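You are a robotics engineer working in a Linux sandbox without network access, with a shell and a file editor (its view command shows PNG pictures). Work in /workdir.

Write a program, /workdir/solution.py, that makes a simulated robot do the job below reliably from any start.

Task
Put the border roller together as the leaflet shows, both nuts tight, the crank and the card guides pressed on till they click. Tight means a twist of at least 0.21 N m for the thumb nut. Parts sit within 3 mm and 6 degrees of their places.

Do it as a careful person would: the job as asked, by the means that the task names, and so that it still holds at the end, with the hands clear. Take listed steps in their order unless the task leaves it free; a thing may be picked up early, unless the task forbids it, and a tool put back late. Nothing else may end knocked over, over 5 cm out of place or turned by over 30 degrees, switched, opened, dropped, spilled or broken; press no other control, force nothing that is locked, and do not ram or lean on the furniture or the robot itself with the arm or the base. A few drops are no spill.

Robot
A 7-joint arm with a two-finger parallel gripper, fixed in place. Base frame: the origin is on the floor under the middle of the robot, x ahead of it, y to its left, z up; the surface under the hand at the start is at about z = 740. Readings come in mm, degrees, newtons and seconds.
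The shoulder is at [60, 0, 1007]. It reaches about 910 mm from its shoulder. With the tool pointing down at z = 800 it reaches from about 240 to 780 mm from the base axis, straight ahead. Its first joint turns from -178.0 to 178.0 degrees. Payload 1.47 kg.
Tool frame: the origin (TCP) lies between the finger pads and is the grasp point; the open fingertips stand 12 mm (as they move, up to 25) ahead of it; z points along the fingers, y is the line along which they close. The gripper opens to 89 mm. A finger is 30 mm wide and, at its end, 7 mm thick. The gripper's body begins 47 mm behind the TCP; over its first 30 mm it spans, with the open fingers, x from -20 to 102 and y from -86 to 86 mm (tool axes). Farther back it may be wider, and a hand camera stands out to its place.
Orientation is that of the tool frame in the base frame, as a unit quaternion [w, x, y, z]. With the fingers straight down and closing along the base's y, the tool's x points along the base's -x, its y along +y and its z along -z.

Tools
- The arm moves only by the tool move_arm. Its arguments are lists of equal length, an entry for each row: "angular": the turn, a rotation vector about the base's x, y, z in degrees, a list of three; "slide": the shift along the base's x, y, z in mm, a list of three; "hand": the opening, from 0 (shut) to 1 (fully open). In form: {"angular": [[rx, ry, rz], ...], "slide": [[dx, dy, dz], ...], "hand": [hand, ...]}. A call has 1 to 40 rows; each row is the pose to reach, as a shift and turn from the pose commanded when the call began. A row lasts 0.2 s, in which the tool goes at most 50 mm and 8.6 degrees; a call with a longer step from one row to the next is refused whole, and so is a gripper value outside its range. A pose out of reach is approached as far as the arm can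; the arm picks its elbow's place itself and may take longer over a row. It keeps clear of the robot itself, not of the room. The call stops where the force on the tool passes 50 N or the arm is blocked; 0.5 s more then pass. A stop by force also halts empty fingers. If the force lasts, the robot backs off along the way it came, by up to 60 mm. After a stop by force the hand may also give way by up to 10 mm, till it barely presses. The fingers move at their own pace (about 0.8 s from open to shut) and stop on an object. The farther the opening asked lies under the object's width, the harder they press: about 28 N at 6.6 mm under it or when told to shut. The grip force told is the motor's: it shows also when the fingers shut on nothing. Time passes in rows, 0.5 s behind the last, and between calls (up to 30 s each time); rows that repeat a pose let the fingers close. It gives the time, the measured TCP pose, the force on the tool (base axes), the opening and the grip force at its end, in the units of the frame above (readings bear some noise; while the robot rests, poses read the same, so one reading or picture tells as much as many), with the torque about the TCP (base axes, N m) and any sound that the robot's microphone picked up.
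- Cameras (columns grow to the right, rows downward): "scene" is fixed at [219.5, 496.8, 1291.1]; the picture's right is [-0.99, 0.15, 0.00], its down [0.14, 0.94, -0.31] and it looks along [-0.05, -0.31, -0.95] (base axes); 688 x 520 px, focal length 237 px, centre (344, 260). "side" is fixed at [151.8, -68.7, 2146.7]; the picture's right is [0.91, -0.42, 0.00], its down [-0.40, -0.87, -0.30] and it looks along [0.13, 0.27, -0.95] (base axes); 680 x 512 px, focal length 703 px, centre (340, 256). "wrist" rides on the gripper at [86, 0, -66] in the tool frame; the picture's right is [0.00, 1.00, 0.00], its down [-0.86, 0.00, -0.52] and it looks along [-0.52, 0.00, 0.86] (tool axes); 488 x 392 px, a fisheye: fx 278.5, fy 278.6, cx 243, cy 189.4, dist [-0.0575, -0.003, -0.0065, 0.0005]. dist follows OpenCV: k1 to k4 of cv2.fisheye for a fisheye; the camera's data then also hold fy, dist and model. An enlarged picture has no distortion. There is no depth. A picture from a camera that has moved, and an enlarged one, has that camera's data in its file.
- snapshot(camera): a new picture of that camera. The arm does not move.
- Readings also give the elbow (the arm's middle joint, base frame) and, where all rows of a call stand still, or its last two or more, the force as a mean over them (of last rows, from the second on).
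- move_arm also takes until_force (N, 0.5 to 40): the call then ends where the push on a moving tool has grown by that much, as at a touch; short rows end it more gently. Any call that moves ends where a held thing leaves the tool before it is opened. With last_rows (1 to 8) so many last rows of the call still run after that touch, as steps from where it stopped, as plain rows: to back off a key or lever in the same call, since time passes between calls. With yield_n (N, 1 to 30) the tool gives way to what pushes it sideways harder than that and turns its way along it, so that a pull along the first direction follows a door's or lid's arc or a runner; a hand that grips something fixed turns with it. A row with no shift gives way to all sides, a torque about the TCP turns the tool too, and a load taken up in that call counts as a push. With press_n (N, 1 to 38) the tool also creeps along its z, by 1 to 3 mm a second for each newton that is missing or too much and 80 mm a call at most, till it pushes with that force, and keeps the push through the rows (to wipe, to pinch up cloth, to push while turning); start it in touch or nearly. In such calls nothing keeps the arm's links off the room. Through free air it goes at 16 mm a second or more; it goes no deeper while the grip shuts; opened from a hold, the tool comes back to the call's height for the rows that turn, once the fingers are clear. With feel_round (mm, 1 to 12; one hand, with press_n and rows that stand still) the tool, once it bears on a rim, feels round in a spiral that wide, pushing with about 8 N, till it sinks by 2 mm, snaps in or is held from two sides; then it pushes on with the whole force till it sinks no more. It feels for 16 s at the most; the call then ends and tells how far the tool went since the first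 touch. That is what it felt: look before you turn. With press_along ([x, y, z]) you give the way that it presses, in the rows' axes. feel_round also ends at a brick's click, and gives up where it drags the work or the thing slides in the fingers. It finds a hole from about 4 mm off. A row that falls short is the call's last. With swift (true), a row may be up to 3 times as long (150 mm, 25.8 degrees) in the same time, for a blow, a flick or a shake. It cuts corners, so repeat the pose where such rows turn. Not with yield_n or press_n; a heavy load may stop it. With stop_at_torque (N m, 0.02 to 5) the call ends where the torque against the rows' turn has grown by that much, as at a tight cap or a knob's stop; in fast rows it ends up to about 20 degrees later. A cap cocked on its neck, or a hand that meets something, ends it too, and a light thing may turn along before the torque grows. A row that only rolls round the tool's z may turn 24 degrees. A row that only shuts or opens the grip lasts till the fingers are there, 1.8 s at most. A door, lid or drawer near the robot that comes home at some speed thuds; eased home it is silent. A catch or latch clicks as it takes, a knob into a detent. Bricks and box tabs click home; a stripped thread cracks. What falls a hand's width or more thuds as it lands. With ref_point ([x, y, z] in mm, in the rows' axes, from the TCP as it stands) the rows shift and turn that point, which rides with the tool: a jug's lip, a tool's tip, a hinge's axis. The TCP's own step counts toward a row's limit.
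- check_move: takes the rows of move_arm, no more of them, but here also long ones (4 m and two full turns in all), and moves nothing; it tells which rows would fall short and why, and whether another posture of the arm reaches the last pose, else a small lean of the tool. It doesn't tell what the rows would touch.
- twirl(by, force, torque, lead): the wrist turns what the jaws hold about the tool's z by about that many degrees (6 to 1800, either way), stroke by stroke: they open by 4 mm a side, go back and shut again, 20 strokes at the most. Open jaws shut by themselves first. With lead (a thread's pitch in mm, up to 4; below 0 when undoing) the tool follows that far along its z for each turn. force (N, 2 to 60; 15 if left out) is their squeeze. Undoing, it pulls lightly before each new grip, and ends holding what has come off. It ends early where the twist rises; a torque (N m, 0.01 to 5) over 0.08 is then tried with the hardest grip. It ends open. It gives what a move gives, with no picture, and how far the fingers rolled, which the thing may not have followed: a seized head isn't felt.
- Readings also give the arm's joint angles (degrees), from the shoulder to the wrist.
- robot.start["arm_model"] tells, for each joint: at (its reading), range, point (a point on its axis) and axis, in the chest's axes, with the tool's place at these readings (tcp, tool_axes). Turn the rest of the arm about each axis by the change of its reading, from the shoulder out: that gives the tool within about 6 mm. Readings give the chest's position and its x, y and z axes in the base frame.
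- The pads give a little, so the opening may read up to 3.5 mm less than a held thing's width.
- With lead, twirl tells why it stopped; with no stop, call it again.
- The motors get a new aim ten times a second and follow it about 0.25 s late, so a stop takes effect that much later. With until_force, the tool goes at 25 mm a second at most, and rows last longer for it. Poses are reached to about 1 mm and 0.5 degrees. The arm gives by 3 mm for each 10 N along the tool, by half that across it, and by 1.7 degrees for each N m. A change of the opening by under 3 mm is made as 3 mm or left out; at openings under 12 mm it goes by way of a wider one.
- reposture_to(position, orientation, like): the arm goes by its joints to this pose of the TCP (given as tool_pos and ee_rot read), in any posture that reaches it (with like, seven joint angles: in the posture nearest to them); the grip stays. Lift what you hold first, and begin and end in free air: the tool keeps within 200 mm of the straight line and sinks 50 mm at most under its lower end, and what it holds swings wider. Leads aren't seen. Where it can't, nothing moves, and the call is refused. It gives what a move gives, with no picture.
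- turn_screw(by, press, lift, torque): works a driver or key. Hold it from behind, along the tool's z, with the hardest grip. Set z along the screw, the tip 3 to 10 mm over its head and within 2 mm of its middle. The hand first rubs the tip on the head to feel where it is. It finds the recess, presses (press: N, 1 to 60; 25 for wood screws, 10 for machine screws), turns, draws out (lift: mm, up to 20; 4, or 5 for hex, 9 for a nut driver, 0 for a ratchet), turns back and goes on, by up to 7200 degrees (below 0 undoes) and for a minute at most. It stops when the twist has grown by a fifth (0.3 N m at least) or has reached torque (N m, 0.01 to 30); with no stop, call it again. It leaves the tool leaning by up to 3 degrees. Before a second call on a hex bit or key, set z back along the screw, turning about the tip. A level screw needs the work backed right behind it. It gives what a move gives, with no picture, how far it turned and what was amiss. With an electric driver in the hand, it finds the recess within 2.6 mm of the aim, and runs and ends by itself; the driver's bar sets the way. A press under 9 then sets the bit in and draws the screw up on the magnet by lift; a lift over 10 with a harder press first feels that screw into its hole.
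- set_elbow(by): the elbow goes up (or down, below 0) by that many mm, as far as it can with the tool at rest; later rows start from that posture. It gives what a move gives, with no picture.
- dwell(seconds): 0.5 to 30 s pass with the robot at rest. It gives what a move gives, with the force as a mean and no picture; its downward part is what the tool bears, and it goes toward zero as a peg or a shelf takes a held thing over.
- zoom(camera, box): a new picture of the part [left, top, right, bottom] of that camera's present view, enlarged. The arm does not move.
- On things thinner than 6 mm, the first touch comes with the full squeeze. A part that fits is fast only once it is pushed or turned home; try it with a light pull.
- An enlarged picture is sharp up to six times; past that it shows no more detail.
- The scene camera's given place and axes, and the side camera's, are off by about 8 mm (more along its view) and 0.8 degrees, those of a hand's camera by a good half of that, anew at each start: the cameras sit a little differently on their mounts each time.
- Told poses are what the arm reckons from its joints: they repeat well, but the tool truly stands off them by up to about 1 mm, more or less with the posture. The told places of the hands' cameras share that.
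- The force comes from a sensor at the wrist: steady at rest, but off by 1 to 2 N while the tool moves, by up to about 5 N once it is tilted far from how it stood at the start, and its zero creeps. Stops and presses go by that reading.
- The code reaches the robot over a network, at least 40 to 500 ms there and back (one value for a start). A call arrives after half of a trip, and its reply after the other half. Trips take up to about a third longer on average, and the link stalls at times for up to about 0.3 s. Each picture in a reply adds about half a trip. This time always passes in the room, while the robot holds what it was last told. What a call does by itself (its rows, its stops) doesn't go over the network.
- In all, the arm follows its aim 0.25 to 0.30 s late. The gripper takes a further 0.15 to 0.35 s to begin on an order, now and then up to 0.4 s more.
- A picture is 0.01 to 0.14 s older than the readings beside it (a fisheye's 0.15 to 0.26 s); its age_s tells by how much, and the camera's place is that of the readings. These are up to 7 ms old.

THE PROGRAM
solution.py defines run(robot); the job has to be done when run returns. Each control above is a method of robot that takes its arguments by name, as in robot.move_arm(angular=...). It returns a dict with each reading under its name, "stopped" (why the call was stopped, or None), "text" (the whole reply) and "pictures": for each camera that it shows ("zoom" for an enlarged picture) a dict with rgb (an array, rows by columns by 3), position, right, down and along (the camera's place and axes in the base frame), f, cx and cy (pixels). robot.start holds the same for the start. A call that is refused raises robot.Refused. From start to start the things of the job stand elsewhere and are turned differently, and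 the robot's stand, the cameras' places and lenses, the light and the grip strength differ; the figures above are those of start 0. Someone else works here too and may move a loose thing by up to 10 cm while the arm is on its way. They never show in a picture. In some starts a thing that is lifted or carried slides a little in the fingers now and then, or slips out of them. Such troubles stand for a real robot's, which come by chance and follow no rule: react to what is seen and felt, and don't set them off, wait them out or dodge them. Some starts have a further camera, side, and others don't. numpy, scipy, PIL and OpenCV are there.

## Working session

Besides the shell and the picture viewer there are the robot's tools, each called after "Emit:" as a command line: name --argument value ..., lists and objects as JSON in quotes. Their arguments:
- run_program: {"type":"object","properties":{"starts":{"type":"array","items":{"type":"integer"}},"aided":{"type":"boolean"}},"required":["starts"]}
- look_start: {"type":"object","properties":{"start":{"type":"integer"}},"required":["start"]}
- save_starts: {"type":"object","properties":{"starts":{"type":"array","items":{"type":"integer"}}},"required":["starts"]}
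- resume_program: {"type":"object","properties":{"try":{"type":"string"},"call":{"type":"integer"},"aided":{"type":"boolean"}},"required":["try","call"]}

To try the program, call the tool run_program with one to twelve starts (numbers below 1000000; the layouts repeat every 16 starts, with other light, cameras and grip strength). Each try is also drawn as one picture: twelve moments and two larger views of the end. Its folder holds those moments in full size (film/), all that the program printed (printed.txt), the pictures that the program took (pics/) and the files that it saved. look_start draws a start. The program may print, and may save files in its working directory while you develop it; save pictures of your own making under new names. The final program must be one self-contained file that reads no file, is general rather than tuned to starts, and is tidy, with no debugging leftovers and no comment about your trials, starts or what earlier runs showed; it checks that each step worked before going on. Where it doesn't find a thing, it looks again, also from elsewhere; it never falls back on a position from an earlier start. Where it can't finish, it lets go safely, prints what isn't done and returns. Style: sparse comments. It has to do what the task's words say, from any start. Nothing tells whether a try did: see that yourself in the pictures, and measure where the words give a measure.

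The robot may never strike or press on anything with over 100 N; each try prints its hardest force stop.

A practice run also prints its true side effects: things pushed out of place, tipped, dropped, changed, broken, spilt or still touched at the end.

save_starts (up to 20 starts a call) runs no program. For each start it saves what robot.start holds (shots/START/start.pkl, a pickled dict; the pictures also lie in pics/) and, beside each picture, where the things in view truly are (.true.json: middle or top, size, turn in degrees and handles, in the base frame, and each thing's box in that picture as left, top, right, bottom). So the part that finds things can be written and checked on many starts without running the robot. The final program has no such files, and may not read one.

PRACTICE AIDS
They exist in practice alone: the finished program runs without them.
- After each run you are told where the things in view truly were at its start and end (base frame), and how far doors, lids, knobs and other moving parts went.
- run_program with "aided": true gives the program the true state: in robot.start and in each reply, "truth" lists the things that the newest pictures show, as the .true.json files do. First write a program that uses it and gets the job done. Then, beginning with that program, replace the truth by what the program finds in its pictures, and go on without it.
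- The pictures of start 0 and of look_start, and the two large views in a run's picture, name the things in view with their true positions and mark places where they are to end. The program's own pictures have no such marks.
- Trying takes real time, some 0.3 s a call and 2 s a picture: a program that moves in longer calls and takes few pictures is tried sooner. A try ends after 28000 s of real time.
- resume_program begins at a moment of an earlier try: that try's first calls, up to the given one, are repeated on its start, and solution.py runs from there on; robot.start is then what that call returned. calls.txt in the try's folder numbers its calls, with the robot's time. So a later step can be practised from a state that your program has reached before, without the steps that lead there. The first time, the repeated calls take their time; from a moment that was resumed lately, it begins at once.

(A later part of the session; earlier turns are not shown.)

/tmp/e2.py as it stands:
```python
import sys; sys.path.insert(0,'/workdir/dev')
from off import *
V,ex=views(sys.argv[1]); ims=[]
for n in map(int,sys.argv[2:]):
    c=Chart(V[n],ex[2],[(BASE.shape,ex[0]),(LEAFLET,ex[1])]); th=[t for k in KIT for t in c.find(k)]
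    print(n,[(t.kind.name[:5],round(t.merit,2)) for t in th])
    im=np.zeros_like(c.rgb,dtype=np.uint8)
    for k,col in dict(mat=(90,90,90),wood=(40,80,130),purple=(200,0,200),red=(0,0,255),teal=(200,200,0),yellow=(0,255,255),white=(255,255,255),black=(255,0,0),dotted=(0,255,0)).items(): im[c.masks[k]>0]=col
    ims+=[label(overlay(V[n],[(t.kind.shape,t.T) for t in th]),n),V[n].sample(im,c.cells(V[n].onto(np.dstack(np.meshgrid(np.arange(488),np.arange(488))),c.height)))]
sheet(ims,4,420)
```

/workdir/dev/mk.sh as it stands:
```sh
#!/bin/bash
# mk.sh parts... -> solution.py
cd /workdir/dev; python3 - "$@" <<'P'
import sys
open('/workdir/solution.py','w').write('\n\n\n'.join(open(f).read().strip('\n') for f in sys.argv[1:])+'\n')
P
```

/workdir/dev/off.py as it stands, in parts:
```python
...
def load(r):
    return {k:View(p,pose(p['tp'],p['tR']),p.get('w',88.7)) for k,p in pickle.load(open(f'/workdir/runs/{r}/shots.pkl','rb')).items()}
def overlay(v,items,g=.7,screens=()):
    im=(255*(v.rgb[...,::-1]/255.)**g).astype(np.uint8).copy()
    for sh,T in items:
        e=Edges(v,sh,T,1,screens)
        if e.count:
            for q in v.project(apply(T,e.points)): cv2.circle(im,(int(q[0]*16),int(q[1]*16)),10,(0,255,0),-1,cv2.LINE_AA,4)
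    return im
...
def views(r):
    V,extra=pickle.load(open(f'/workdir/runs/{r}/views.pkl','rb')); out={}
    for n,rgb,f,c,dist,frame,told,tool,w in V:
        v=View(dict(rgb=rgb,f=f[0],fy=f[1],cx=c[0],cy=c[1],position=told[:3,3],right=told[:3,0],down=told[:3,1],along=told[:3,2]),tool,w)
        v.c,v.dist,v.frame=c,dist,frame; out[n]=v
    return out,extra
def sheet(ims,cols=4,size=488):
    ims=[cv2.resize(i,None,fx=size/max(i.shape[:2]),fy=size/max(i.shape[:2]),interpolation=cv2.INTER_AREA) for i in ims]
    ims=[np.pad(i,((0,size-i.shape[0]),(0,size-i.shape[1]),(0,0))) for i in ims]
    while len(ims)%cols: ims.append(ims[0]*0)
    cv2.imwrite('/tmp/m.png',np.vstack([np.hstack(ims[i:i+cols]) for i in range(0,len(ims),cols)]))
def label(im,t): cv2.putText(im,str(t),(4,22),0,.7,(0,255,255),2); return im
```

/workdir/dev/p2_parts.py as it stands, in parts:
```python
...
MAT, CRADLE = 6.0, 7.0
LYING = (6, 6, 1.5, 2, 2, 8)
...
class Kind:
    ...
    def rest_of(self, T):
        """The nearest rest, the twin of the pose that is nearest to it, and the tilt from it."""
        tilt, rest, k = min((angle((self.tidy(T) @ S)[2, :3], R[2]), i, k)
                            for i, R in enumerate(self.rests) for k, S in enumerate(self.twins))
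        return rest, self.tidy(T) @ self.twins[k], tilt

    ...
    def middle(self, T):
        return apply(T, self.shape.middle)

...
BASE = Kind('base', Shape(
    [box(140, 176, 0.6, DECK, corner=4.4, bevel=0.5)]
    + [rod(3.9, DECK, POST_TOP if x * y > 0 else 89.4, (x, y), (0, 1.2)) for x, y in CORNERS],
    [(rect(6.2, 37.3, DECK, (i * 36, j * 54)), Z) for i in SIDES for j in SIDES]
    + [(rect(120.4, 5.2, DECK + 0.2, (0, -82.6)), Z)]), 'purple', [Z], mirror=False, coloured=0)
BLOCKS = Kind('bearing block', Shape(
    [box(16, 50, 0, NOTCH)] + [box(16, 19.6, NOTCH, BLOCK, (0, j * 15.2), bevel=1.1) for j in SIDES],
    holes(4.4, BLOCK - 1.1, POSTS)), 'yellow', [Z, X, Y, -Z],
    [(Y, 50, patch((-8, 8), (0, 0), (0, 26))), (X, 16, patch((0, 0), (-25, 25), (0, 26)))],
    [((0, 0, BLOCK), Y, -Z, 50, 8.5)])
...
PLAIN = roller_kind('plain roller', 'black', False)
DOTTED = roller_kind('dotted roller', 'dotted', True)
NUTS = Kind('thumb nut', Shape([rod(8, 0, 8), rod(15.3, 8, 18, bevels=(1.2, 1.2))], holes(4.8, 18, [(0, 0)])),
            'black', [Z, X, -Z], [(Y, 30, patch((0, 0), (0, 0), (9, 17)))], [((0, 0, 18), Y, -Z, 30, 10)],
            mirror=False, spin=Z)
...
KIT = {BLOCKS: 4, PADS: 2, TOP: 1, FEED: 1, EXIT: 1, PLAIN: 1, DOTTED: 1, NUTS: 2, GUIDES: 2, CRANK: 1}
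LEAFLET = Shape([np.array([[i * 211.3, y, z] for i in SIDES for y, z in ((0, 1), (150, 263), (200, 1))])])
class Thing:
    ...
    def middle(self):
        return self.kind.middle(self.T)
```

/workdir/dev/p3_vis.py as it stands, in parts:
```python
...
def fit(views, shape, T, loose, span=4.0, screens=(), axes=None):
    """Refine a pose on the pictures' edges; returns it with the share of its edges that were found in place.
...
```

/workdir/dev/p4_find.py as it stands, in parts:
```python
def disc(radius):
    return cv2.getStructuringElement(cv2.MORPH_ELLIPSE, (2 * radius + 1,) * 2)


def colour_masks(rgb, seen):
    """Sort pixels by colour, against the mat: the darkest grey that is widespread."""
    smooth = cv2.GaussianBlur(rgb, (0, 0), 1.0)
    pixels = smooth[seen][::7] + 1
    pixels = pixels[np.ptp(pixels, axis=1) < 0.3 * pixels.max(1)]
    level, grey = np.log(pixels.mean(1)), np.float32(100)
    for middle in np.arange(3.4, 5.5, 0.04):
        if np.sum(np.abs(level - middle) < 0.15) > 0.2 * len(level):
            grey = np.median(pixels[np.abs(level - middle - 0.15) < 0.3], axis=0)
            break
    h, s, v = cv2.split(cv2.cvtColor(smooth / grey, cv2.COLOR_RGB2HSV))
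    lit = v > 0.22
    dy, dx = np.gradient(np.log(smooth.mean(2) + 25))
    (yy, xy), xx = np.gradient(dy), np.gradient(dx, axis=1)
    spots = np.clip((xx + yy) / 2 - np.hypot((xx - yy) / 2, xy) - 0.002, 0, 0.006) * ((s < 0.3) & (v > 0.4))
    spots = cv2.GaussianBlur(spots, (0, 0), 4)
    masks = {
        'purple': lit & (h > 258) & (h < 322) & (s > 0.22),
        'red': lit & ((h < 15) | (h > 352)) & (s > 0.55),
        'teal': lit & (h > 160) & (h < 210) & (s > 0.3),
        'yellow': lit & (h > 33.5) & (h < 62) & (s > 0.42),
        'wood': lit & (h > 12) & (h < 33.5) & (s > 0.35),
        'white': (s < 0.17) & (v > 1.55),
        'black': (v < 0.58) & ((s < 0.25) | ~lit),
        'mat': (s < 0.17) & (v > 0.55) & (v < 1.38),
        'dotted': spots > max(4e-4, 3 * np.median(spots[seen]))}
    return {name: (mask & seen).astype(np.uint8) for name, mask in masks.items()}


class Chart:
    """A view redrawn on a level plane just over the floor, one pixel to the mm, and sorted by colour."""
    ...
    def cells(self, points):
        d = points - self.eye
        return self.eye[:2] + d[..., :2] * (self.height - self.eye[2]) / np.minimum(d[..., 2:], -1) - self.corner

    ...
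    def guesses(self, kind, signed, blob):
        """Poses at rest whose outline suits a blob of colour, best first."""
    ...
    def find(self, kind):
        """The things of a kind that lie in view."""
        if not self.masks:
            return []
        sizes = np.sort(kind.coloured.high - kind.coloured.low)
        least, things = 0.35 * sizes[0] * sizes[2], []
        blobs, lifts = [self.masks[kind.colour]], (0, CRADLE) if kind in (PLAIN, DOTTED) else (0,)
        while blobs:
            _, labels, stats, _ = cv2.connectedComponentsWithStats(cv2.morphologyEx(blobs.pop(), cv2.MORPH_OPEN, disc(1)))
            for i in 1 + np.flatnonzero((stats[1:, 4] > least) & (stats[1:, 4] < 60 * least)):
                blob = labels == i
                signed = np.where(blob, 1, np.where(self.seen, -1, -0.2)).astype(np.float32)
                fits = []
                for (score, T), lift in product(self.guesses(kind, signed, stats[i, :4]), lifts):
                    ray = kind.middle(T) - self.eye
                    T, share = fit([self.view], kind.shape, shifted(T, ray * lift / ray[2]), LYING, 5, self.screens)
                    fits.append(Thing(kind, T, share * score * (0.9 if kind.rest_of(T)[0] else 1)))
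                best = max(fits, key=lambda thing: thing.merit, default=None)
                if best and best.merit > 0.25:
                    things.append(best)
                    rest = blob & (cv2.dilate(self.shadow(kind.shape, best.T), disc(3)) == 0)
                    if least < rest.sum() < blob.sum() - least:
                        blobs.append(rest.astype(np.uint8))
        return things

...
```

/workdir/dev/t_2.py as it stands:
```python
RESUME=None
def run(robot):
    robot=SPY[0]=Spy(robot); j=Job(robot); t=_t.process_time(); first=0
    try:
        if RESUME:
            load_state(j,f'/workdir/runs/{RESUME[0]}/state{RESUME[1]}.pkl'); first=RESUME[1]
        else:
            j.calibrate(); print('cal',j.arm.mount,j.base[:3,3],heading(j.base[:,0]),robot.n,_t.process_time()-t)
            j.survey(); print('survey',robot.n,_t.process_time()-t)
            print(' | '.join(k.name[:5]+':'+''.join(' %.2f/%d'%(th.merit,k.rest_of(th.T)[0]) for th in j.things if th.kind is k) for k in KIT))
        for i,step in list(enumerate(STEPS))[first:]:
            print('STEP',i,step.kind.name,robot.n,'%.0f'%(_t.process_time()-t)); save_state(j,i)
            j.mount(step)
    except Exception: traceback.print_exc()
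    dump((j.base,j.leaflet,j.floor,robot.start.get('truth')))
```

```bash
cd /workdir/runs; ls -la --time-style=full-iso 010_start0 011_start0 012_start0 013_start0 | head -80; for r in 011 012 013; do echo == $r; tail -c 1200 ${r}_start0/printed.txt; done
```

```text
010_start0:
total 38380
drwxr-xr-x  4 agent agent     4096 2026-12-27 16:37:29.820270918 +0000 .
drwxr-xr-x 23 agent agent     4096 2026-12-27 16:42:54.384284608 +0000 ..
-rw-r--r--  1 agent agent     4733 1970-01-01 00:00:00.000000000 +0000 calls.txt
drwxr-xr-x  2 agent agent     4096 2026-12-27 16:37:29.792270917 +0000 film
-rw-r--r--  1 agent agent  1390732 1970-01-01 00:00:00.000000000 +0000 film.png
drwxr-xr-x  2 agent agent     4096 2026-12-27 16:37:10.611830800 +0000 pics
-rw-r--r--  1 agent agent     4480 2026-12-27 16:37:15.232270303 +0000 printed.txt
-rw-r--r--  1 agent agent    73585 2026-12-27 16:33:27.116398574 +0000 solution.py
-rw-r--r--  1 agent agent     6028 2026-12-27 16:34:26.877961119 +0000 state0.pkl
-rw-r--r--  1 agent agent     6018 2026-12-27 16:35:07.848264930 +0000 state1.pkl
-rw-r--r--  1 agent agent     6008 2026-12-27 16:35:56.528192141 +0000 state2.pkl
-rw-r--r--  1 agent agent     5997 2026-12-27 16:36:21.686096446 +0000 state3.pkl
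-rw-r--r--  1 agent agent     5986 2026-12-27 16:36:40.410156928 +0000 state4.pkl
-rw-r--r--  1 agent agent 37760896 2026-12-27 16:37:15.256270304 +0000 views.pkl

011_start0:
total 1208
drwxr-xr-x  4 agent agent    4096 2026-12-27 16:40:59.236279751 +0000 .
drwxr-xr-x 23 agent agent    4096 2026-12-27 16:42:54.384284608 +0000 ..
-rw-r--r--  1 agent agent     602 1970-01-01 00:00:00.000000000 +0000 calls.txt
drwxr-xr-x  2 agent agent    4096 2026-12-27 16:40:59.220279750 +0000 film
-rw-r--r--  1 agent agent 1137990 1970-01-01 00:00:00.000000000 +0000 film.png
drwxr-xr-x  2 agent agent    4096 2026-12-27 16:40:35.110272539 +0000 pics
-rw-r--r--  1 agent agent    3253 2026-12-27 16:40:53.992279530 +0000 printed.txt
-rw-r--r--  1 agent agent   73596 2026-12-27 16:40:34.786150537 +0000 solution.py

012_start0:
total 1156
drwxr-xr-x  4 agent agent    4096 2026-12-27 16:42:12.488282841 +0000 .
drwxr-xr-x 23 agent agent    4096 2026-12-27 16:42:54.384284608 +0000 ..
-rw-r--r--  1 agent agent     729 1970-01-01 00:00:00.000000000 +0000 calls.txt
drwxr-xr-x  2 agent agent    4096 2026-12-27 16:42:12.480282840 +0000 film
-rw-r--r--  1 agent agent 1077743 1970-01-01 00:00:00.000000000 +0000 film.png
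drwxr-xr-x  2 agent agent    4096 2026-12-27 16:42:07.191268880 +0000 pics
-rw-r--r--  1 agent agent    3276 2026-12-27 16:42:07.244282619 +0000 printed.txt
-rw-r--r--  1 agent agent   74070 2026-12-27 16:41:35.859051969 +0000 solution.py

013_start0:
total 1240
drwxr-xr-x  4 agent agent    4096 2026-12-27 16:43:58.084287295 +0000 .
drwxr-xr-x 23 agent agent    4096 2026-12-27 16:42:54.384284608 +0000 ..
-rw-r--r--  1 agent agent    2651 1970-01-01 00:00:00.000000000 +0000 calls.txt
drwxr-xr-x  2 agent agent    4096 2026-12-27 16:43:58.072287294 +0000 film
-rw-r--r--  1 agent agent 1170201 1970-01-01 00:00:00.000000000 +0000 film.png
drwxr-xr-x  2 agent agent    4096 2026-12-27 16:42:54.711546319 +0000 pics
-rw-r--r--  1 agent agent    1881 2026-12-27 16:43:51.204287004 +0000 printed.txt
-rw-r--r--  1 agent agent   73633 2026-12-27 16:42:54.387130427 +0000 solution.py
== 011
] [ 0.29 -0.3   0.39]
(0, 0, 20) (0, 0, 0) 3 -> [ 0.6 -0.1 20.1] [0. 0. 0.]  total [-1.2  0.5  0. ] [ 0.29 -0.3   0.39]
(0, 0, 0) (0, 0, 0) 3 -> [ 0.  -0.1 -0.1] [0. 0. 0.]  total [-1.2  0.4 -0.1] [ 0.29 -0.3   0.39]
(0, 0, 0) (0, 0, 0.3) 3 -> [0. 0. 0.] [0. 0. 0.]  total [-1.2  0.4 -0.1] [ 0.29 -0.3   0.39]
(0, 0, 0) (0, 0, 0.3) 3 -> [0. 0. 0.] [-0.   -0.    0.47]  total [-1.2  0.4 -0.1] [ 0.29 -0.3   0.87]
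(0, 0, 0) (0.3, 0, 0) 3 -> [0. 0. 0.] [0. 0. 0.]  total [-1.2  0.4 -0.1] [ 0.29 -0.3   0.87]
(0, 0, 0) (0.3, 0, 0) 3 -> [-0.1 -0.1  0. ] [ 0.49 -0.14  0.  ]  total [-1.3  0.3 -0.1] [ 0.78 -0.45  0.87]
(0, 0, 0) (-0.3, 0, 0) 3 -> [0.1 0.  0. ] [0. 0. 0.]  total [-1.2  0.3 -0.1] [ 0.78 -0.45  0.87]
(0, 0, 0) (0, 0, 0) 3 -> [0. 0. 0.] [0. 0. 0.]  total [-1.2  0.3 -0.1] [ 0.78 -0.45  0.87]
(0, 0, 0) (0, 0, 0) 12 -> [0. 0. 0.] [0. 0. 0.]  total [-1.2  0.3 -0.1] [ 0.78 -0.45  0.87]
(0, 0, -10) (0, 0, 0) 1 -> [-0.3 -0.3 -9.7] [-0.47  0.03 -0.  ]  total [-1.5  0.  -9.8] [ 0.31 -0.41  0.87]
(0, 0, 0) (0, 0, 0) 3 -> [0.  0.1 0.2] [0. 0. 0.]  total [-1.5  0.1 -9.6] [ 0.31 -0.41  0.87]
(0, 0, -10) (0, 0, 0) 1 -> [  0.2  -0.2 -10.6] [0. 0. 0.]  total [ -1.3  -0.1 -20.2] [ 0.31 -0.41  0.87]
== 012
 0.0  0.0  0.0  0.0  0.0 |read -0.20  0.10 -0.70  0.00  0.00  0.00 |pic -0.17  0.28 -0.61 -0.01 -0.02  0.01 |real -0.18  0.05 -0.56 -0.01  0.01  0.02
cmd -0.3  0.0  0.0  0.0  0.0  0.2 |read -0.20  0.10 -0.70  0.00  0.00  0.00 |pic -0.18  0.17 -0.70 -0.02 -0.01  0.01 |real -0.22 -0.01 -0.59 -0.01  0.00  0.01
cmd -0.3  0.0  0.0  0.0  0.0  0.4 |read -0.20  0.10 -0.70  0.00  0.00  0.00 |pic -0.18  0.18 -0.70 -0.02 -0.02  0.01 |real -0.16  0.00 -0.59 -0.01  0.01  0.00
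cmd -0.3  0.0  0.0  0.0  0.0  0.6 |read -0.20  0.10 -0.70  0.00 -0.00  0.47 |pic -0.21  0.13 -0.70  0.00  0.00  0.50 |real -0.25 -0.04 -0.60 -0.01  0.01  0.50
cmd -0.3  0.0  0.0  0.2  0.0  0.6 |read -0.20  0.10 -0.70  0.00 -0.00  0.47 |pic -0.21  0.13 -0.70  0.00  0.00  0.50 |real -0.24 -0.03 -0.60 -0.01  0.01  0.51
cmd -0.3  0.0  0.0  0.4  0.0  0.6 |read -0.20  0.10 -0.70  0.00 -0.00  0.47 |pic -0.21  0.13 -0.70  0.00  0.00  0.50 |real -0.25 -0.02 -0.61 -0.02  0.02  0.50
cmd -0.3  0.0  0.0  0.6  0.0  0.6 |read -0.20  0.30 -0.40  0.51 -0.06  0.47 |pic -0.13  0.40 -0.37  0.50 -0.07  0.50 |real -0.31  0.14 -0.28  0.50 -0.07  0.51
[-0.008, 0.938, 0.348, 0.002] [394.5, 335.1, 926.7] [ 47.    2.7  -2.3 120.8   1.   55.9   3.5]
== 013
-1.00:-0.9(-0.5,-0.2) 0.00:0.3(-0.4,0.1) 1.00:1.2 0.00:0.0(-0.3,-0.1) -1.00:-0.9(-0.4,-0.2) 0.50:0.3(-0.4,-0.1) -1.00:-1.0(-0.4,-0.3)
z [379.9 249.7 899.2] 0.25:0.0 0.50:0.0 0.75:1.2 1.00:1.1 1.25:1.1 1.50:1.1 1.75:1.1 2.00:2.2(-0.3,0.0) 2.25:2.1(-0.3,0.0) 2.50:2.1(-0.3,0.0) 2.25:2.1(-0.3,0.0) 2.00:2.1(-0.3,0.0) 1.75:2.1(-0.3,0.0) 1.50:1.2 1.25:1.3 1.00:1.3 0.75:1.3 0.50:1.3 0.25:-0.2(-0.3,0.1) 0.00:-0.1(-0.3,0.1) -0.25:-0.1(-0.3,0.1) -0.50:-0.1(-0.3,0.1) -0.75:-0.1(-0.3,0.1) -1.00:-1.0 0.00:0.0 1.00:1.0(-0.3,0.2) 0.00:0.9(-0.4,0.2) -1.00:-0.8 0.50:1.2 -1.00:-1.0
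a [379.9 249.7 899.3] 0.12:0.0 0.25:0.0 0.38:0.0 0.50:0.5 0.62:0.5 0.75:0.5 0.88:0.5 1.00:1.0 1.12:1.0 1.00:1.0 0.88:1.0 0.75:0.5 0.62:0.5 0.50:0.5 0.38:0.5 0.25:-0.0 0.12:-0.0 0.00:-0.0 -0.12:-0.0 0.38:-0.0 -0.12:-0.0
c [379.9 249.7 899.3] 0.12:0.0 0.25:0.0 0.38:0.6(-0.1,-0.6) 0.50:0.6(-0.1,-0.6) 0.62:0.6(-0.1,-0.6) 0.75:0.6(-0.1,-0.6) 0.88:0.6(-0.1,-0.6) 1.00:1.1(-0.1,-0.6) 1.12:1.1(-0.1,-0.6) 1.00:1.1(-0.1,-0.6) 0.88:1.1(-0.1,-0.6) 0.75:1.1(-0.1,-0.6) 0.62:0.6(-0.1,-0.6) 0.50:0.6(-0.1,-0.6) 0.38:0.6(-0.1,-0.6) 0.25:0.6(-0.1,-0.6) 0.12:0.1(-0.1,-0.6) 0.00:0.1(-0.1,-0.6) -0.12:0.1(-0.1,-0.6) 0.38:0.6(-0.1,-0.6) -0.12:0.1
```

```bash
cd /workdir/dev; python3 /tmp/e2.py 010_start0 35 37 40 43 45 48
```

```text
35 [('beari', 0.62), ('beari', 0.6), ('press', 0.77), ('top b', 0.53), ('feed ', 0.66), ('exit ', 0.98), ('plain', 0.31), ('thumb', 0.29), ('thumb', 0.29), ('card ', 0.6), ('card ', 0.3), ('card ', 0.31), ('card ', 0.29), ('card ', 0.43), ('card ', 0.36)]
37 [('beari', 0.65), ('top b', 0.69), ('card ', 0.32), ('card ', 0.34), ('card ', 0.33)]
40 [('beari', 0.67), ('feed ', 0.37), ('card ', 0.76), ('card ', 0.26), ('card ', 0.26), ('card ', 0.5)]
43 [('dotte', 0.39), ('crank', 0.61)]
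45 [('press', 0.75), ('plain', 0.29), ('plain', 0.66), ('dotte', 0.36), ('thumb', 0.29), ('thumb', 0.25), ('thumb', 0.27), ('thumb', 0.27), ('crank', 0.73)]
48 [('press', 0.82), ('feed ', 0.43), ('card ', 0.45), ('card ', 0.69)]
```

View /tmp/m.png

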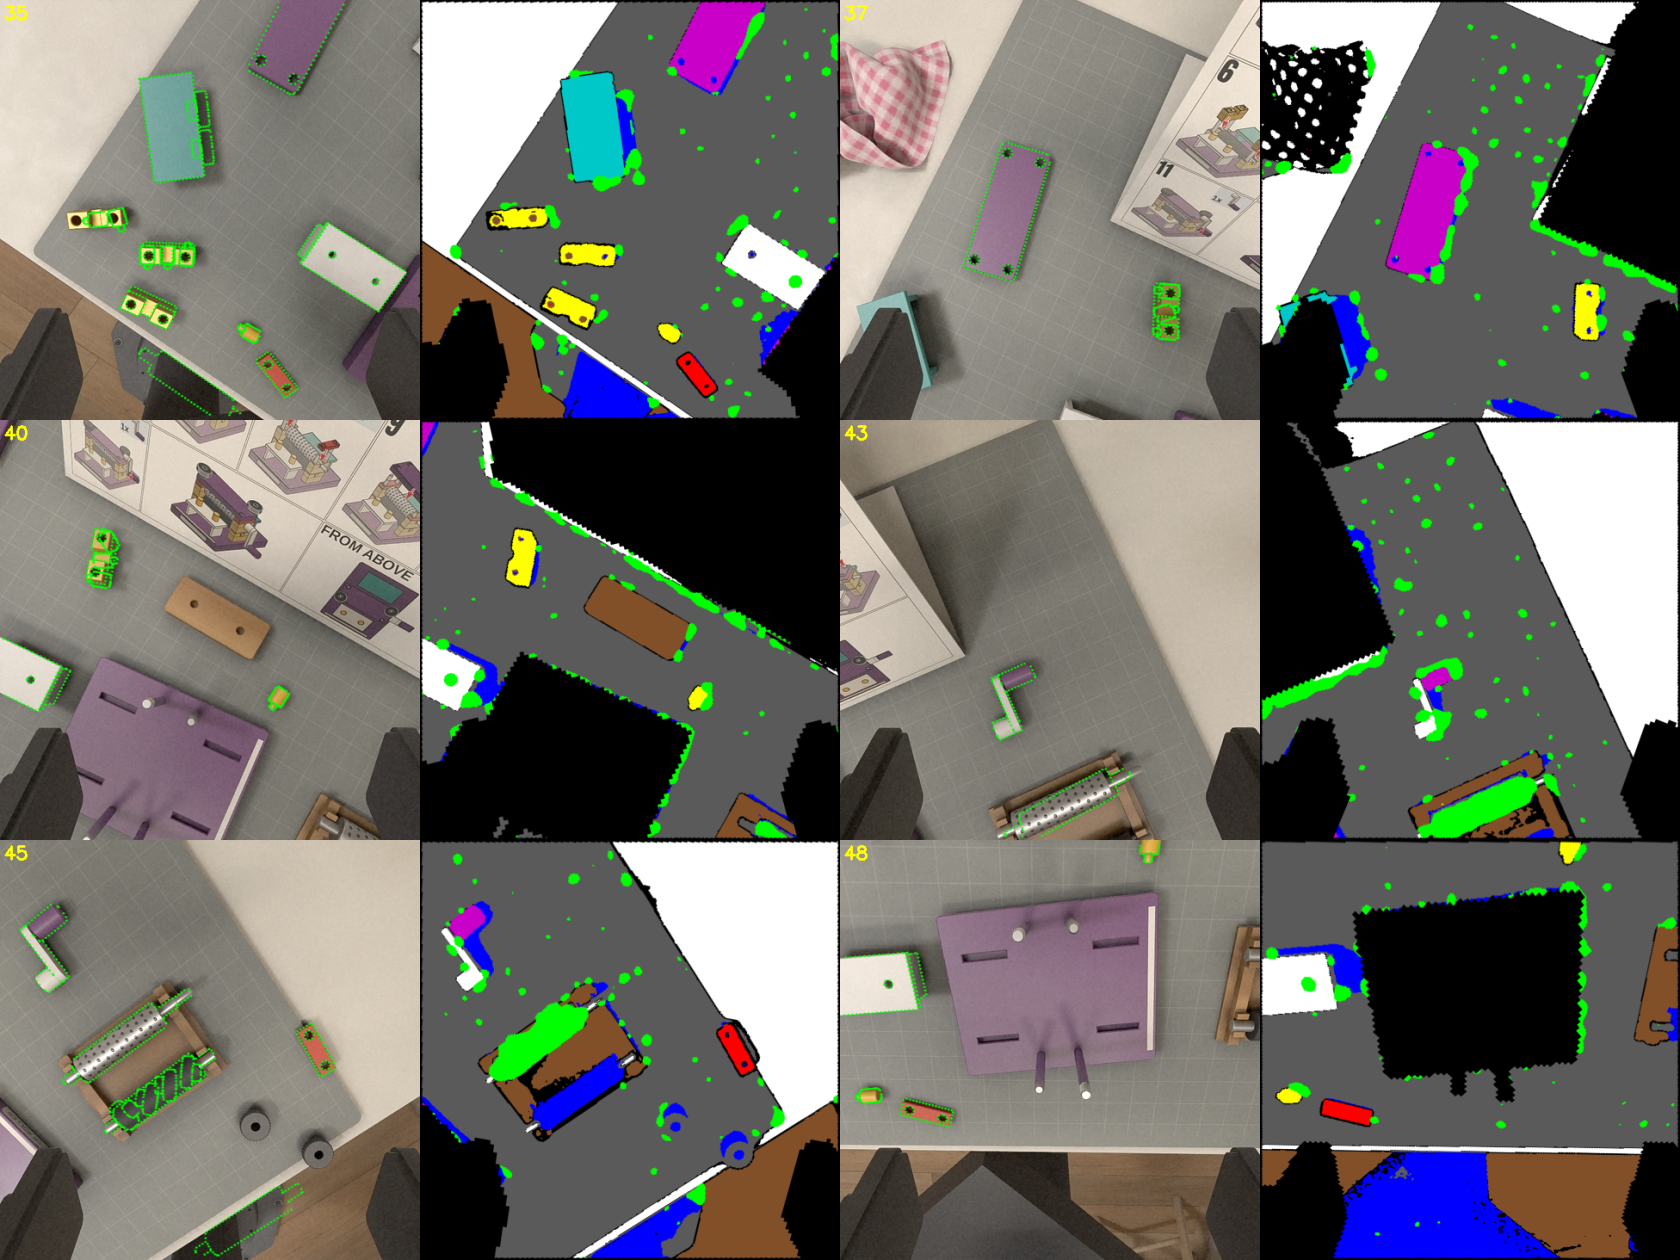

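View /workdir/start0/pics/000_scene.png

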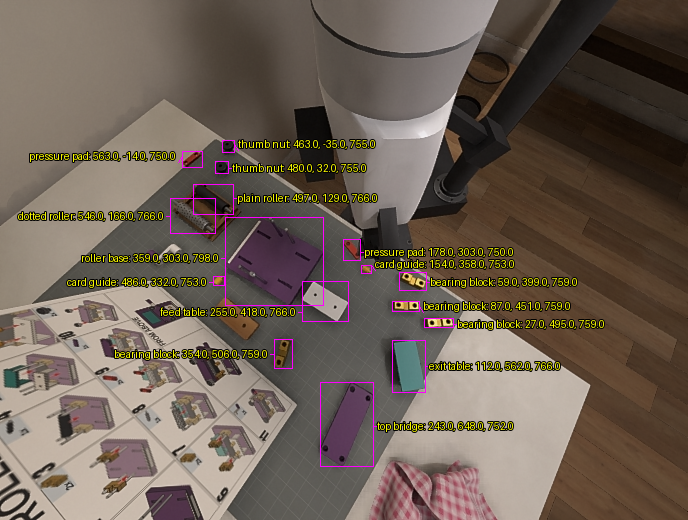

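```bash
cd /workdir/dev; cat /tmp/c.py; cat t_1.py; ls ../runs/008_start1 ../runs/009_start13; head -c 1500 ../runs/010_start0/printed.txt
```

```text
import sys; sys.path.insert(0,'/workdir/dev')
from off import *
out=[]
for s in (1,2,4,10,15):
    V=load(f'008_start{s}'); m,TB=pickle.load(open(f'runs/008_start{s}/cal.pkl','rb'))
    st=pickle.load(open(f'runs/008_start{s}/start.pkl','rb'))
    for v in V.values(): v.frame=v.mounted(m)
    t=time.time(); c=Chart(V['s_2'],746); L=c.find_leaflet([60,0],heading(TB[:3,3]-[60,0,0])); t1=time.time()
    B=c.find(BASE); print(s,'leaflet',L[:3,3],heading(L[:,0]),'%.1fs'%(t1-t),[(round(b.merit,2),offset(TB,b.T)) for b in B],'%.1fs'%(time.time()-t1))
    for k in sys.argv[1:]:
        v=V[k]; t=time.time(); c=Chart(v,746,[(LEAFLET,L),(BASE.shape,TB)]); items=[]; line=''
        for kind in KIT:
            for th in c.find(kind,(0,7) if kind in (PLAIN,DOTTED) else (0,)):
                tr=[np.linalg.norm(np.array(x['centre'])-th.middle) for x in st['truth'] if x['name']==kind.name]
                line+=' %s:%.2f/%d/%s'%(kind.name[:5],th.merit,kind.rest_of(th.T)[0],'%.0f'%min(tr) if tr else '-'); items.append((kind.shape,th.T))
        print('  ',k,'%.1fs'%(time.time()-t),line)
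        out.append(overlay(v,items+[(LEAFLET,L)]))
while len(out)%4: out.append(out[0]*0)
cv2.imwrite('/tmp/m.png',np.vstack([np.hstack(out[i:i+4]) for i in range(0,len(out),4)]))
def run(robot):
    robot=Spy(robot); b=Bench(robot); t=_t.process_time()
    try:
        b.calibrate(); print('cal',b.arm.mount,b.base[:3,3],heading(b.base[:,0]),robot.n,_t.process_time()-t)
        b.survey(); print('survey',robot.n,_t.process_time()-t)
        for k in KIT:
            line=k.name[:5]+':'
            for th in b.things:
                if th.kind is k:
                    tr=[np.linalg.norm(np.array(x['centre'])-th.middle) for x in robot.start['truth'] if x['name']==k.name]
                    line+=' %.2f/%d/%s'%(th.merit,k.rest_of(th.T)[0],'%.0f'%min(tr) if tr else '-')
            print(line,end=' | ')
    except Exception: traceback.print_exc()
    dump((b.base,b.leaflet,b.floor,robot.start['truth']))
../runs/008_start1:
cal.pkl
calls.txt
film
film.png
pics
printed.txt
shots.pkl
solution.py
start.pkl

../runs/009_start13:
film
film.png
pics
printed.txt
solution.py
views.pkl
cal [ 85.27  -5.74 -69.84  -0.09   0.04  -0.39] [358.59 303.01 745.92] 51.98150060334315 30 4.2508310609999995
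survey 48 20.531839892
beari: 0.67/0 0.63/0 0.61/0 | press: 0.82/0 0.75/0 | top b: 0.69/0 | feed : 0.69/0 | exit : 0.98/0 | plain: 0.66/0 0.31/0 0.29/0 | dotte: 0.39/0 | thumb: 0.29/1 0.29/1 0.25/1 | card : 0.76/0 0.69/0 0.31/0 0.29/0 | crank: 0.73/0
STEP 0 bearing block 48 21
   51 examine bearing block [0.9, 0.9] (0, 0.0001343032351393599) [353.97 505.75 759.43]
   56 take True lean 0 0.73 [ 0.79 -0.42  0.    0.   -0.    0.14] [353.4  506.44 759.43]
   62 gripped 50.0 [ 0.57  0.06 -0.71 -0.07 -0.34  0.24]
   67 held 0.99 [-0.05 -0.43 -0.59  0.16 -1.89 -0.17]
   68 base 0.85 [ 0.15  0.93 -0.02  0.01  0.    0.  ]
   72 held 0.99 [ 0.02 -0.07  0.03  0.11 -0.08 -0.  ]
   73 base 0.87 [-0.17 -0.08  0.02 -0.    0.    0.01]
   77 lower True 0.5 [-0.4 -0.4  1.1] [-0.11  0.19 -0.5   0.13 -0.05 -0.04]
STEP 1 bearing block 79 23
   84 examine bearing block [0.93, 0.93] (0, 0.00024365479302117693) [ 58.44 398.82 759.43]
   87 take True lean 0 0.94 [-0.1  -0.18  0.    0.    0.   -0.15] [ 58.54 398.64 759.43]
   93 gripped 50.0 [ 0.17  0.18  0.38 -0.15  0.05 -0.36]
   98 held 0.95 [ 0.17 -0.41 -0.54  0.1  -2.25 -0.05]
   99 base 0.85 [ 0.21 -0.77 -0.01  0.    0.   -0.07]
   103 held 0.97 [ 0.06 -0.09  0.07  0.16  0.05  0.07]
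   104 base 0.86 [-0.1  -0.05 -0.02  0.01  0.    0.03]
   108 lower True 85.11 [-0.8  0.  -0.6] [  3.17   0.16 -85.05  -0.13  -0.35   0.18]
   110 held 0.97
```

```bash
cd /workdir/dev; python3 - <<'E'
import re
s=open('p4_find.py').read()
s=s.replace("""    masks = {
        'purple'""","""    pits = cv2.GaussianBlur(v, (0, 0), 1.5)
    pits = (pits < 0.62 * cv2.morphologyEx(pits, cv2.MORPH_CLOSE, disc(7))).astype(np.uint8)
    plain = cv2.erode((((s < 0.25) | ~lit) & (v < 1.6)).astype(np.uint8), disc(8))
    _, _, stats, centres = cv2.connectedComponentsWithStats(pits)
    knobs = np.zeros_like(pits)
    for (_, _, w, d, area), (x, y) in zip(stats[1:], centres[1:].round().astype(int)):
        if area > 20 and max(w, d) < 15 and plain[y, x]:
            cv2.circle(knobs, (x, y), 16, 1, -1)
    masks = {
        'knob': knobs > 0,
        'purple'""")
s=s.replace("""        blobs, lifts = [self.masks[kind.colour]], (0, CRADLE) if kind in (PLAIN, DOTTED) else (0,)
""","""        blobs = [self.masks[colour] for colour in kind.colour.split()]
        lifts = (0, CRADLE) if kind in (PLAIN, DOTTED) else (0,)
""")
open('p4_find.py','w').write(s)
s=open('p2_parts.py').read()
s=s.replace("""            'black', [Z, X, -Z], [(Y, 30""","""            'black knob', [Z, X, -Z], [(Y, 30""")
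open('p2_parts.py','w').write(s)
E
cat > /tmp/f.py <<'E'
import sys; sys.path.insert(0,'/workdir/dev')
from off import *
V,ex=views('010_start0')
c=Chart(V[45],ex[2],[(BASE.shape,ex[0]),(LEAFLET,ex[1])])
print([(round(t.merit,2),t.middle,NUTS.rest_of(t.T)[0]) for t in c.find(NUTS)])
c=Chart(V[35],ex[2],[(BASE.shape,ex[0]),(LEAFLET,ex[1])])
_, labels, stats, _ = cv2.connectedComponentsWithStats(cv2.morphologyEx(c.masks['yellow'], cv2.MORPH_OPEN, disc(1)))
ims=[]
for i in range(1,len(stats)):
    if stats[i,4]<280: continue
    blob=labels==i
    signed = np.where(blob, 1, np.where(c.seen, -1, -0.2)).astype(np.float32)
    print(stats[i])
    for sc,T in c.guesses(BLOCKS,signed,stats[i,:4]):
        T2,sh=fit([c.view],BLOCKS.shape,T,LYING,5,c.screens); print('  ',round(sc,2),round(sh,2),BLOCKS.rest_of(T)[0],BLOCKS.middle(T),BLOCKS.middle(T2))
cv2.imwrite('/tmp/m.png',cv2.resize(V[35].rgb[220:400,50:260,::-1],None,fx=4,fy=4,interpolation=cv2.INTER_CUBIC))
E
python3 /tmp/f.py
```

```text
[(0.42, array([461.35, -38.51, 761.14]), 1), (0.74, array([479.45,  30.78, 755.08]), 0), (0.29, array([520.83, 101.94, 761.25]), 1), (0.25, array([470.29, 156.53, 761.25]), 1), (0.27, array([503.83, 124.29, 761.22]), 1), (0.27, array([487.36, 140.36, 761.18]), 1)]
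[263 113  22  22 325]
[ 151  141   52   46 1058]
   0.75 0.83 0 [ 59.71 398.15 759.22] [ 59.2  398.25 759.15]
   0.73 0.5 3 [ 61.69 399.14 759.22] [ 60.5  400.21 759.15]
   0.73 0.54 3 [ 61.69 399.14 759.22] [ 60.62 400.18 759.13]
   0.65 0.69 1 [ 57.57 393.3  753.92] [ 56.37 393.67 754.1 ]
   0.63 0.54 1 [ 61.6  399.33 753.92] [ 60.11 399.3  754.07]
[177 202  55  27 951]
   0.8 0.75 0 [ 87.45 448.68 759.22] [ 86.66 449.64 759.19]
   0.77 0.68 3 [ 87.45 449.67 759.22] [ 86.72 449.93 759.07]
   0.77 0.72 3 [ 87.45 449.67 759.22] [ 86.65 450.   759.1 ]
[124 250  47  20 691]
   0.69 0.33 2 [ 35.52 494.26 770.92] [ 34.19 494.09 770.93]
   0.69 0.3 2 [ 35.52 493.3  770.92] [ 35.13 493.04 770.95]
   0.61 0.4 0 [ 28.99 492.28 759.22] [ 29.48 492.83 759.15]
   0.6 0.46 3 [ 32.95 492.28 759.22] [ 32.06 493.05 759.17]
   0.6 0.46 3 [ 32.95 492.28 759.22] [ 32.34 493.11 759.17]
```

View /tmp/m.png

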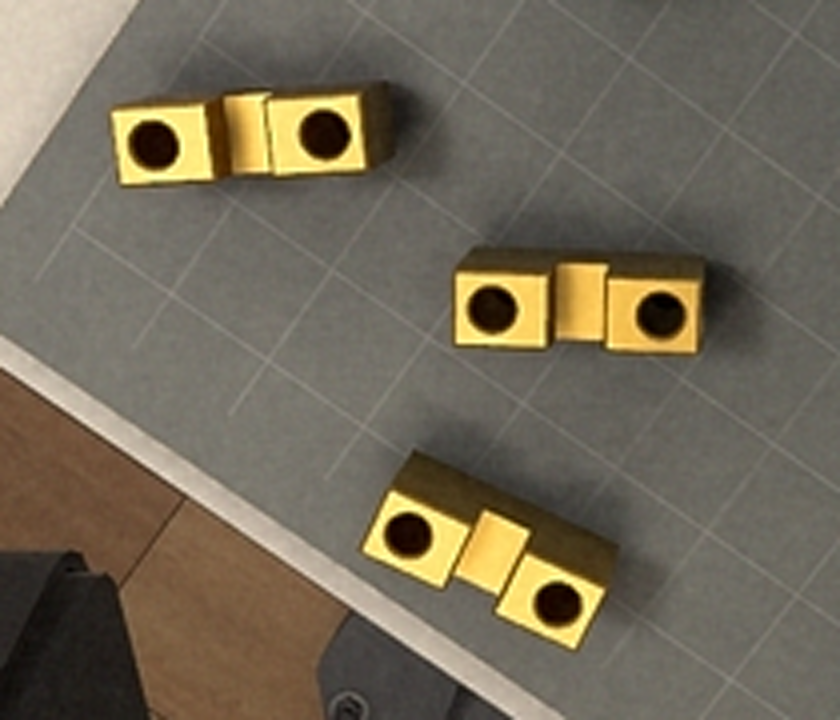

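```bash
cd /workdir/dev; python3 - <<'E'
s=open('p4_find.py').read()
s=s.replace("""        'yellow': lit & (h > 33.5) & (h < 62) & (s > 0.42),""","""        'yellow': lit & (h > 33.5) & (h < 70) & (s > np.where(smooth.max(2) > 235, 0.24, 0.42)),""")
open('p4_find.py','w').write(s)
E
cat > /tmp/f.py <<'E'
import sys; sys.path.insert(0,'/workdir/dev')
from off import *
V,ex=views('010_start0')
c=Chart(V[35],ex[2],[(BASE.shape,ex[0]),(LEAFLET,ex[1])])
print([(round(t.merit,2),t.middle,BLOCKS.rest_of(t.T)[0]) for t in c.find(BLOCKS)])
c=Chart(V[45],ex[2],[(BASE.shape,ex[0]),(LEAFLET,ex[1])])
print(cv2.connectedComponentsWithStats(c.masks['knob'])[3]+c.corner)
q=c.cells(np.array([463,-35,764.])).astype(int); print(q, c.seen.shape)
print(c.rgb[q[1],q[0]-20:q[0]+21:2].mean(1).round()); print(c.rgb[q[1]-20:q[1]+21:2,q[0]].mean(1).round())
E
python3 /tmp/f.py; ./mk.sh p[1-8]_*.py dbg.py t_2.py
```

```text
[(0.62, array([ 59.2 , 398.25, 759.15]), 0), (0.6, array([ 86.66, 449.64, 759.19]), 0), (0.25, array([ 32.06, 493.05, 759.17]), 3)]
[[521.87  65.99]
 [460.   -40.  ]
 [478.    30.  ]]
[178 136] (480, 480)
[69. 68. 72. 66. 79. 77. 74. 78. 34.  2.  1.  1. 10. 82. 76. 75. 75. 70. 33. 24. 28.]
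[66. 70. 54. 76. 75. 73. 75. 25.  3.  1.  1.  2. 77. 78. 77. 77. 79. 36. 42. 69. 87.]
```

Emit:
run_program --starts '[0]' --aided true

```text
start 0: the program ran to its end; ended at 405 s after 213 calls; force stops 0; side effects: press guide2 is still touched; picture: runs/014_start0/film.png
truly, at the start (base frame, mm): roller base middle [359.0, 303.0, 798.0], turned 52.0 degrees; bearing block middle [354.0, 506.0, 759.0], turned -23.0 degrees; bearing block middle [87.0, 451.0, 759.0], turned 80.0 degrees; bearing block middle [59.0, 399.0, 759.0], turned -124.0 degrees; bearing block middle [27.0, 495.0, 759.0], turned -95.0 degrees; pressure pad middle [178.0, 303.0, 750.0], turned 30.0 degrees; pressure pad middle [563.0, -14.0, 750.0], turned -49.0 degrees; plain roller middle [497.0, 129.0, 766.0], turned 45.0 degrees; dotted roller middle [546.0, 166.0, 766.0], turned 45.0 degrees; feed table middle [255.0, 418.0, 766.0], turned 140.0 degrees; exit table middle [112.0, 562.0, 766.0], turned 89.0 degrees; top bridge middle [243.0, 648.0, 752.0], turned 54.0 degrees; card guide middle [154.0, 358.0, 753.0], turned 138.0 degrees; card guide middle [486.0, 332.0, 753.0], turned -136.0 degrees; thumb nut middle [463.0, -35.0, 755.0], turned 153.0 degrees; thumb nut middle [480.0, 32.0, 755.0], turned 71.0 degrees
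truly, at the end (base frame, mm): roller base middle [359.0, 303.0, 798.0], turned 52.0 degrees; bearing block middle [325.0, 260.0, 777.0], turned 52.0 degrees; bearing block middle [87.0, 451.0, 759.0], turned 80.0 degrees; bearing block middle [393.0, 346.0, 777.0], turned -129.0 degrees; bearing block middle [27.0, 495.0, 759.0], turned -95.0 degrees; pressure pad middle [178.0, 303.0, 750.0], turned 30.0 degrees; pressure pad middle [563.0, -14.0, 750.0], turned -49.0 degrees; plain roller middle [360.0, 304.0, 785.0], turned -38.0 degrees; dotted roller middle [546.0, 166.0, 766.0], turned 45.0 degrees; feed table middle [402.0, 270.0, 777.0], turned 52.0 degrees; exit table middle [317.0, 337.0, 777.0], turned 52.0 degrees; top bridge middle [243.0, 647.0, 752.0], turned 54.0 degrees; card guide middle [153.0, 357.0, 753.0], turned -132.0 degrees; card guide middle [383.0, 244.0, 810.0], turned 43.0 degrees; thumb nut middle [463.0, -35.0, 755.0], turned 153.0 degrees; thumb nut middle [480.0, 32.0, 755.0], turned 71.0 degrees
.24  0.26 -0.22  0.08  0.18]
   138 held 0.97 [ 0.   -0.49 -0.06  0.01 -0.06 -0.21] 0.99 [ 0.19 -0.49 -0.42  0.18 -0.09 -0.11]
   139 base 0.82 [-0.38  0.26  0.01 -0.    0.    0.02]
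   140 hover [ 0.14  0.06 -0.    0.26  0.11  0.25]
   141 seat False -0.04 [-3.1 -1.8  7.4] 
STEP 4 exit table 143 27
   148 examine exit table [0.99, 0.99] (0, 0.0002834875651295362) [111.35 561.81 765.83]
   151 take True lean 0 0.96 [-0.08  0.16  0.    0.    0.   -0.04] [111.19 561.74 765.83]
   156 gripped 43.9 [-0.56  0.2   0.26  0.24  0.08 -0.09]
   161 held 0.73 [-0.28 -0.41 -0.02 -0.01 -0.06 -0.15] 0.98 [-0.07 -0.32 -0.61 -0.02 -0.23 -0.15]
   162 base 0.68 [ 0.34 -0.76  0.01 -0.   -0.01 -0.02]
   164 hover [ 0.32 -0.01  0.    0.17  0.21 -0.19]
   165 seat False 0.41 [-2.7 -2.8  7.3] 
STEP 5 card guide 167 28
   172 examine card guide [0.97, 0.97] (0, 1.2576871163780067e-05) [486.57 330.64 752.82]
   175 take False lean 0 0.99 [-0.   -0.06 -0.08 -0.25 -0.   -1.41] [486.48 330.62 752.82]
   179 gripped 13.6 [ 0.59 -0.02  0.21 -0.21 -0.08 -0.01]
   183 held 0.96 [-0.47 -0.2  -0.   -0.    0.   -0.05] 0.89 [ 0.02 -0.26 -0.55 -0.03  1.5  -0.19]
   185 laid -0.31
   191 examine card guide [0.86, 0.84] (0, 4.9783130603797145e-06) [167.12 485.6  752.82]
   197 take True lean 65 0.78 [ 1.94  0.99  1.53  0.02 -1.48  0.77] [166.3  487.23 754.64]
   202 gripped 13.6 [ 0.21 -0.4   0.5   0.11  0.12  0.07]
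   208 held 0.88 [ 0.78  0.14  0.01 -0.    0.    0.04] 0.92 [-0.66  0.26  1.42 -0.61 -2.06  0.31]
   209 base 0.8 [-0.03  0.58  0.01  0.    0.    0.05]
   210 play 0.96 [ 0.25 -0.3   0.64  0.01  0.01 -0.2 ]
   210 hover [ 0.23  0.56 -0.11 -0.1   0.03 -0.17]
   211 seat False 3.69 [-1.7 -0.5  7.6] 
   212 felt 2.69 time: 403.5
tool_pos: [403.9, 259.6, 831.0]
ee_rot: [0.059, 0.931, 0.296, -0.206]
contact_force: [-0.7, 7.6, 8.6]
mean force: [0.15, 2.02, 8.02]
moment: [0.04, 0.02, -0.06]
width: 13.6
grip_force: 27.9
joint angles: [34.4, 22.1, 2.1, 110.0, 0.6, 72.6, 1.1]
elbow: [189.9, 91.1, 1259.0]
joints allow a
Traceback (most recent call last):
  File "solution.py", line 1620, in run
    j.mount(step)
    ~~~~~~~^^^^^^
  File "solution.py", line 1551, in mount
    tool = self.seat(step, goal)
  File "solution.py", line 1510, in seat
    arm.go(shifted(tool, (step.entry + 6) * way), 8)
    ~~~~~~^^^^^^^^^^^^^^^^^^^^^^^^^^^^^^^^^^^^^^^^^^
  File "solution.py", line 807, in go
    raise Mishap(f'the arm did not get there ({stopped})')
<run_path>.Mishap: the arm did not get there (None)
```

```bash
cd /workdir/runs/014_start0; cut -c1-200 printed.txt | sed -n '1,45p;72,90p'; tail -n 8 calls.txt
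```

```text
cal [ 85.21  -5.42 -69.76  -0.13   0.06  -0.21] [358.6  302.99 745.82] 51.80871937462828 31 3.754441264
survey 48 18.346493476
beari: 0.67/0 0.63/0 0.60/0 | press: 0.82/0 0.74/0 | top b: 0.68/0 | feed : 0.66/0 | exit : 0.97/0 | plain: 0.54/0 0.31/0 0.30/0 | dotte: 0.37/0 | thumb: 0.70/0 0.41/1 0.30/1 0.28/1 | card : 0.82/0 0.
STEP 0 bearing block 48 18
   51 examine bearing block [0.96, 0.96] (0, 0.00023095484543694965) [353.11 506.56 759.13]
   54 take True lean 0 0.97 [ 0.13 -0.14  0.    0.   -0.    0.13] [353.04 506.74 759.13]
   59 gripped 50.0 [ 0.43 -0.12 -0.02  0.2  -0.16 -0.2 ]
   64 held 0.96 [-0.22 -0.32 -0.02  0.   -0.   -0.09] 0.98 [ 0.73 -0.35 -1.06  0.05 -1.37 -0.02]
   65 base 0.86 [-0.22  0.64 -0.05  0.    0.   -0.  ]
   68 hover [ 0.22 -0.    0.   -0.05 -0.16  0.18]
   69 seat False -0.08 [-1.6 -4.6  4. ] 
STEP 1 bearing block 71 20
   77 examine bearing block [0.91, 0.91] (0, 6.359324278380223e-05) [ 58.47 398.69 759.13]
   80 take True lean 0 0.9 [-0.14  0.26  0.    0.    0.    0.13] [ 58.18 398.73 759.13]
   85 gripped 50.0 [-0.21  0.36  0.48 -0.16  0.3  -0.24]
   90 held 0.97 [-0.42 -0.28 -0.02  0.01  0.   -0.26] 0.99 [ 0.24 -0.22 -0.78  0.07 -0.83 -0.24]
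   91 base 0.84 [ 0.53 -0.94  0.01 -0.    0.   -0.03]
   92 hover [ 0.46  0.06 -0.   -0.1   0.2  -0.06]
   93 seat False 0.12 [-5.1 -4.   6. ] 
STEP 2 plain roller 95 22
   100 examine plain roller [0.87, 0.87] (0, 1.2806604693773936e-05) [497.05 129.3  766.7 ]
   105 take True lean 0 0.89 [-0.45  0.16 -0.2  -1.96 -0.    0.02] [497.26 128.87 766.5 ]
   107 gripped 25.2 [-0.42 -0.05  0.25  0.    0.   -0.2 ]
   113 held 0.98 [-0.19 -0.42  0.02  0.    0.02  0.08] 0.98 [-0.26 -0.4   0.11 -0.    0.1   0.07]
   114 base 0.8 [-0.28  0.51 -0.   -0.   -0.    0.06]
   115 hover [-0.29  0.01  0.    0.    0.12 -0.23]
   116 seat False 1.05 [-2.  -1.4  8.2] 
STEP 3 feed table 118 24
   123 examine feed table [1.0, 1.0] (0, 0.00023273907180383543) [254.23 419.22 765.83]
   128 take True lean 0 0.69 [-1.28  0.42  0.   -0.    0.    0.01] [254.94 418.08 765.83]
   133 gripped 43.9 [ 0.27 -0.24  0.26 -0.22  0.08  0.18]
   138 held 0.97 [ 0.   -0.49 -0.06  0.01 -0.06 -0.21] 0.99 [ 0.19 -0.49 -0.42  0.18 -0.09 -0.11]
   139 base 0.82 [-0.38  0.26  0.01 -0.    0.    0.02]
   140 hover [ 0.14  0.06 -0.    0.26  0.11  0.25]
   141 seat False -0.04 [-3.1 -1.8  7.4] 
STEP 4 exit table 143 27
   148 examine exit table [0.99, 0.99] (0, 0.0002834875651295362) [111.35 561.81 765.83]
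   151 take True lean 0 0.96 [-0.08  0.16  0.    0.    0.   -0.04] [111.19 561.74 765.83]
   156 gripped 43.9 [-0.56  0.2   0.26  0.24  0.08 -0.09]
   161 held 0.73 [-0.28 -0.41 -0.02 -0.01 -0.06 -0.15] 0.98 [-0.07 -0.32 -0.61 -0.02 -0.23 -0.15]
   162 base 0.68 [ 0.34 -0.76  0.01 -0.   -0.01 -0.02]
   164 hover [ 0.32 -0.01  0.    0.17  0.21 -0.19]
   165 seat False 0.41 [-2.7 -2.8  7.3] 
STEP 5 card guide 167 28
   172 examine card guide [0.97, 0.97] (0, 1.2576871163780067e-05) [486.57 330.64 752.82]
    ~~~~~~~^^^^^^
  File "solution.py", line 1551, in mount
    tool = self.seat(step, goal)
  File "solution.py", line 1510, in seat
    arm.go(shifted(tool, (step.entry + 6) * way), 8)
    ~~~~~~^^^^^^^^^^^^^^^^^^^^^^^^^^^^^^^^^^^^^^^^^^
  File "solution.py", line 807, in go
    raise Mishap(f'the arm did not get there ({stopped})')
<run_path>.Mishap: the arm did not get there (None)
206 382.0 s reposture_to
207 383.9 s move_arm
208 384.1 s zoom
209 384.6 s zoom
210 385.0 s zoom
211 386.4 s move_arm
212 403.5 s move_arm
213 404.9 s move_arm
```

```bash
cd /workdir/dev; cat > /tmp/n.py <<'E'
import sys; sys.path.insert(0,'/workdir/dev')
from off import *
r=sys.argv[1]; V,ex=views(r); N=pickle.load(open(f'/workdir/runs/{r}/notes.pkl','rb')); K={k.name:k for k in [*KIT,BASE]}
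ims=[]
for n in map(int,sys.argv[2:]):
    items=[(K[a].shape,T) for a,ns,T,tag in N if n in ns]
    ims.append(label(overlay(V[n],items),n))
sheet(ims,min(4,len(ims)),440)
E
python3 /tmp/n.py 014_start0 175 191 197 208
```

```text
(no output)
```

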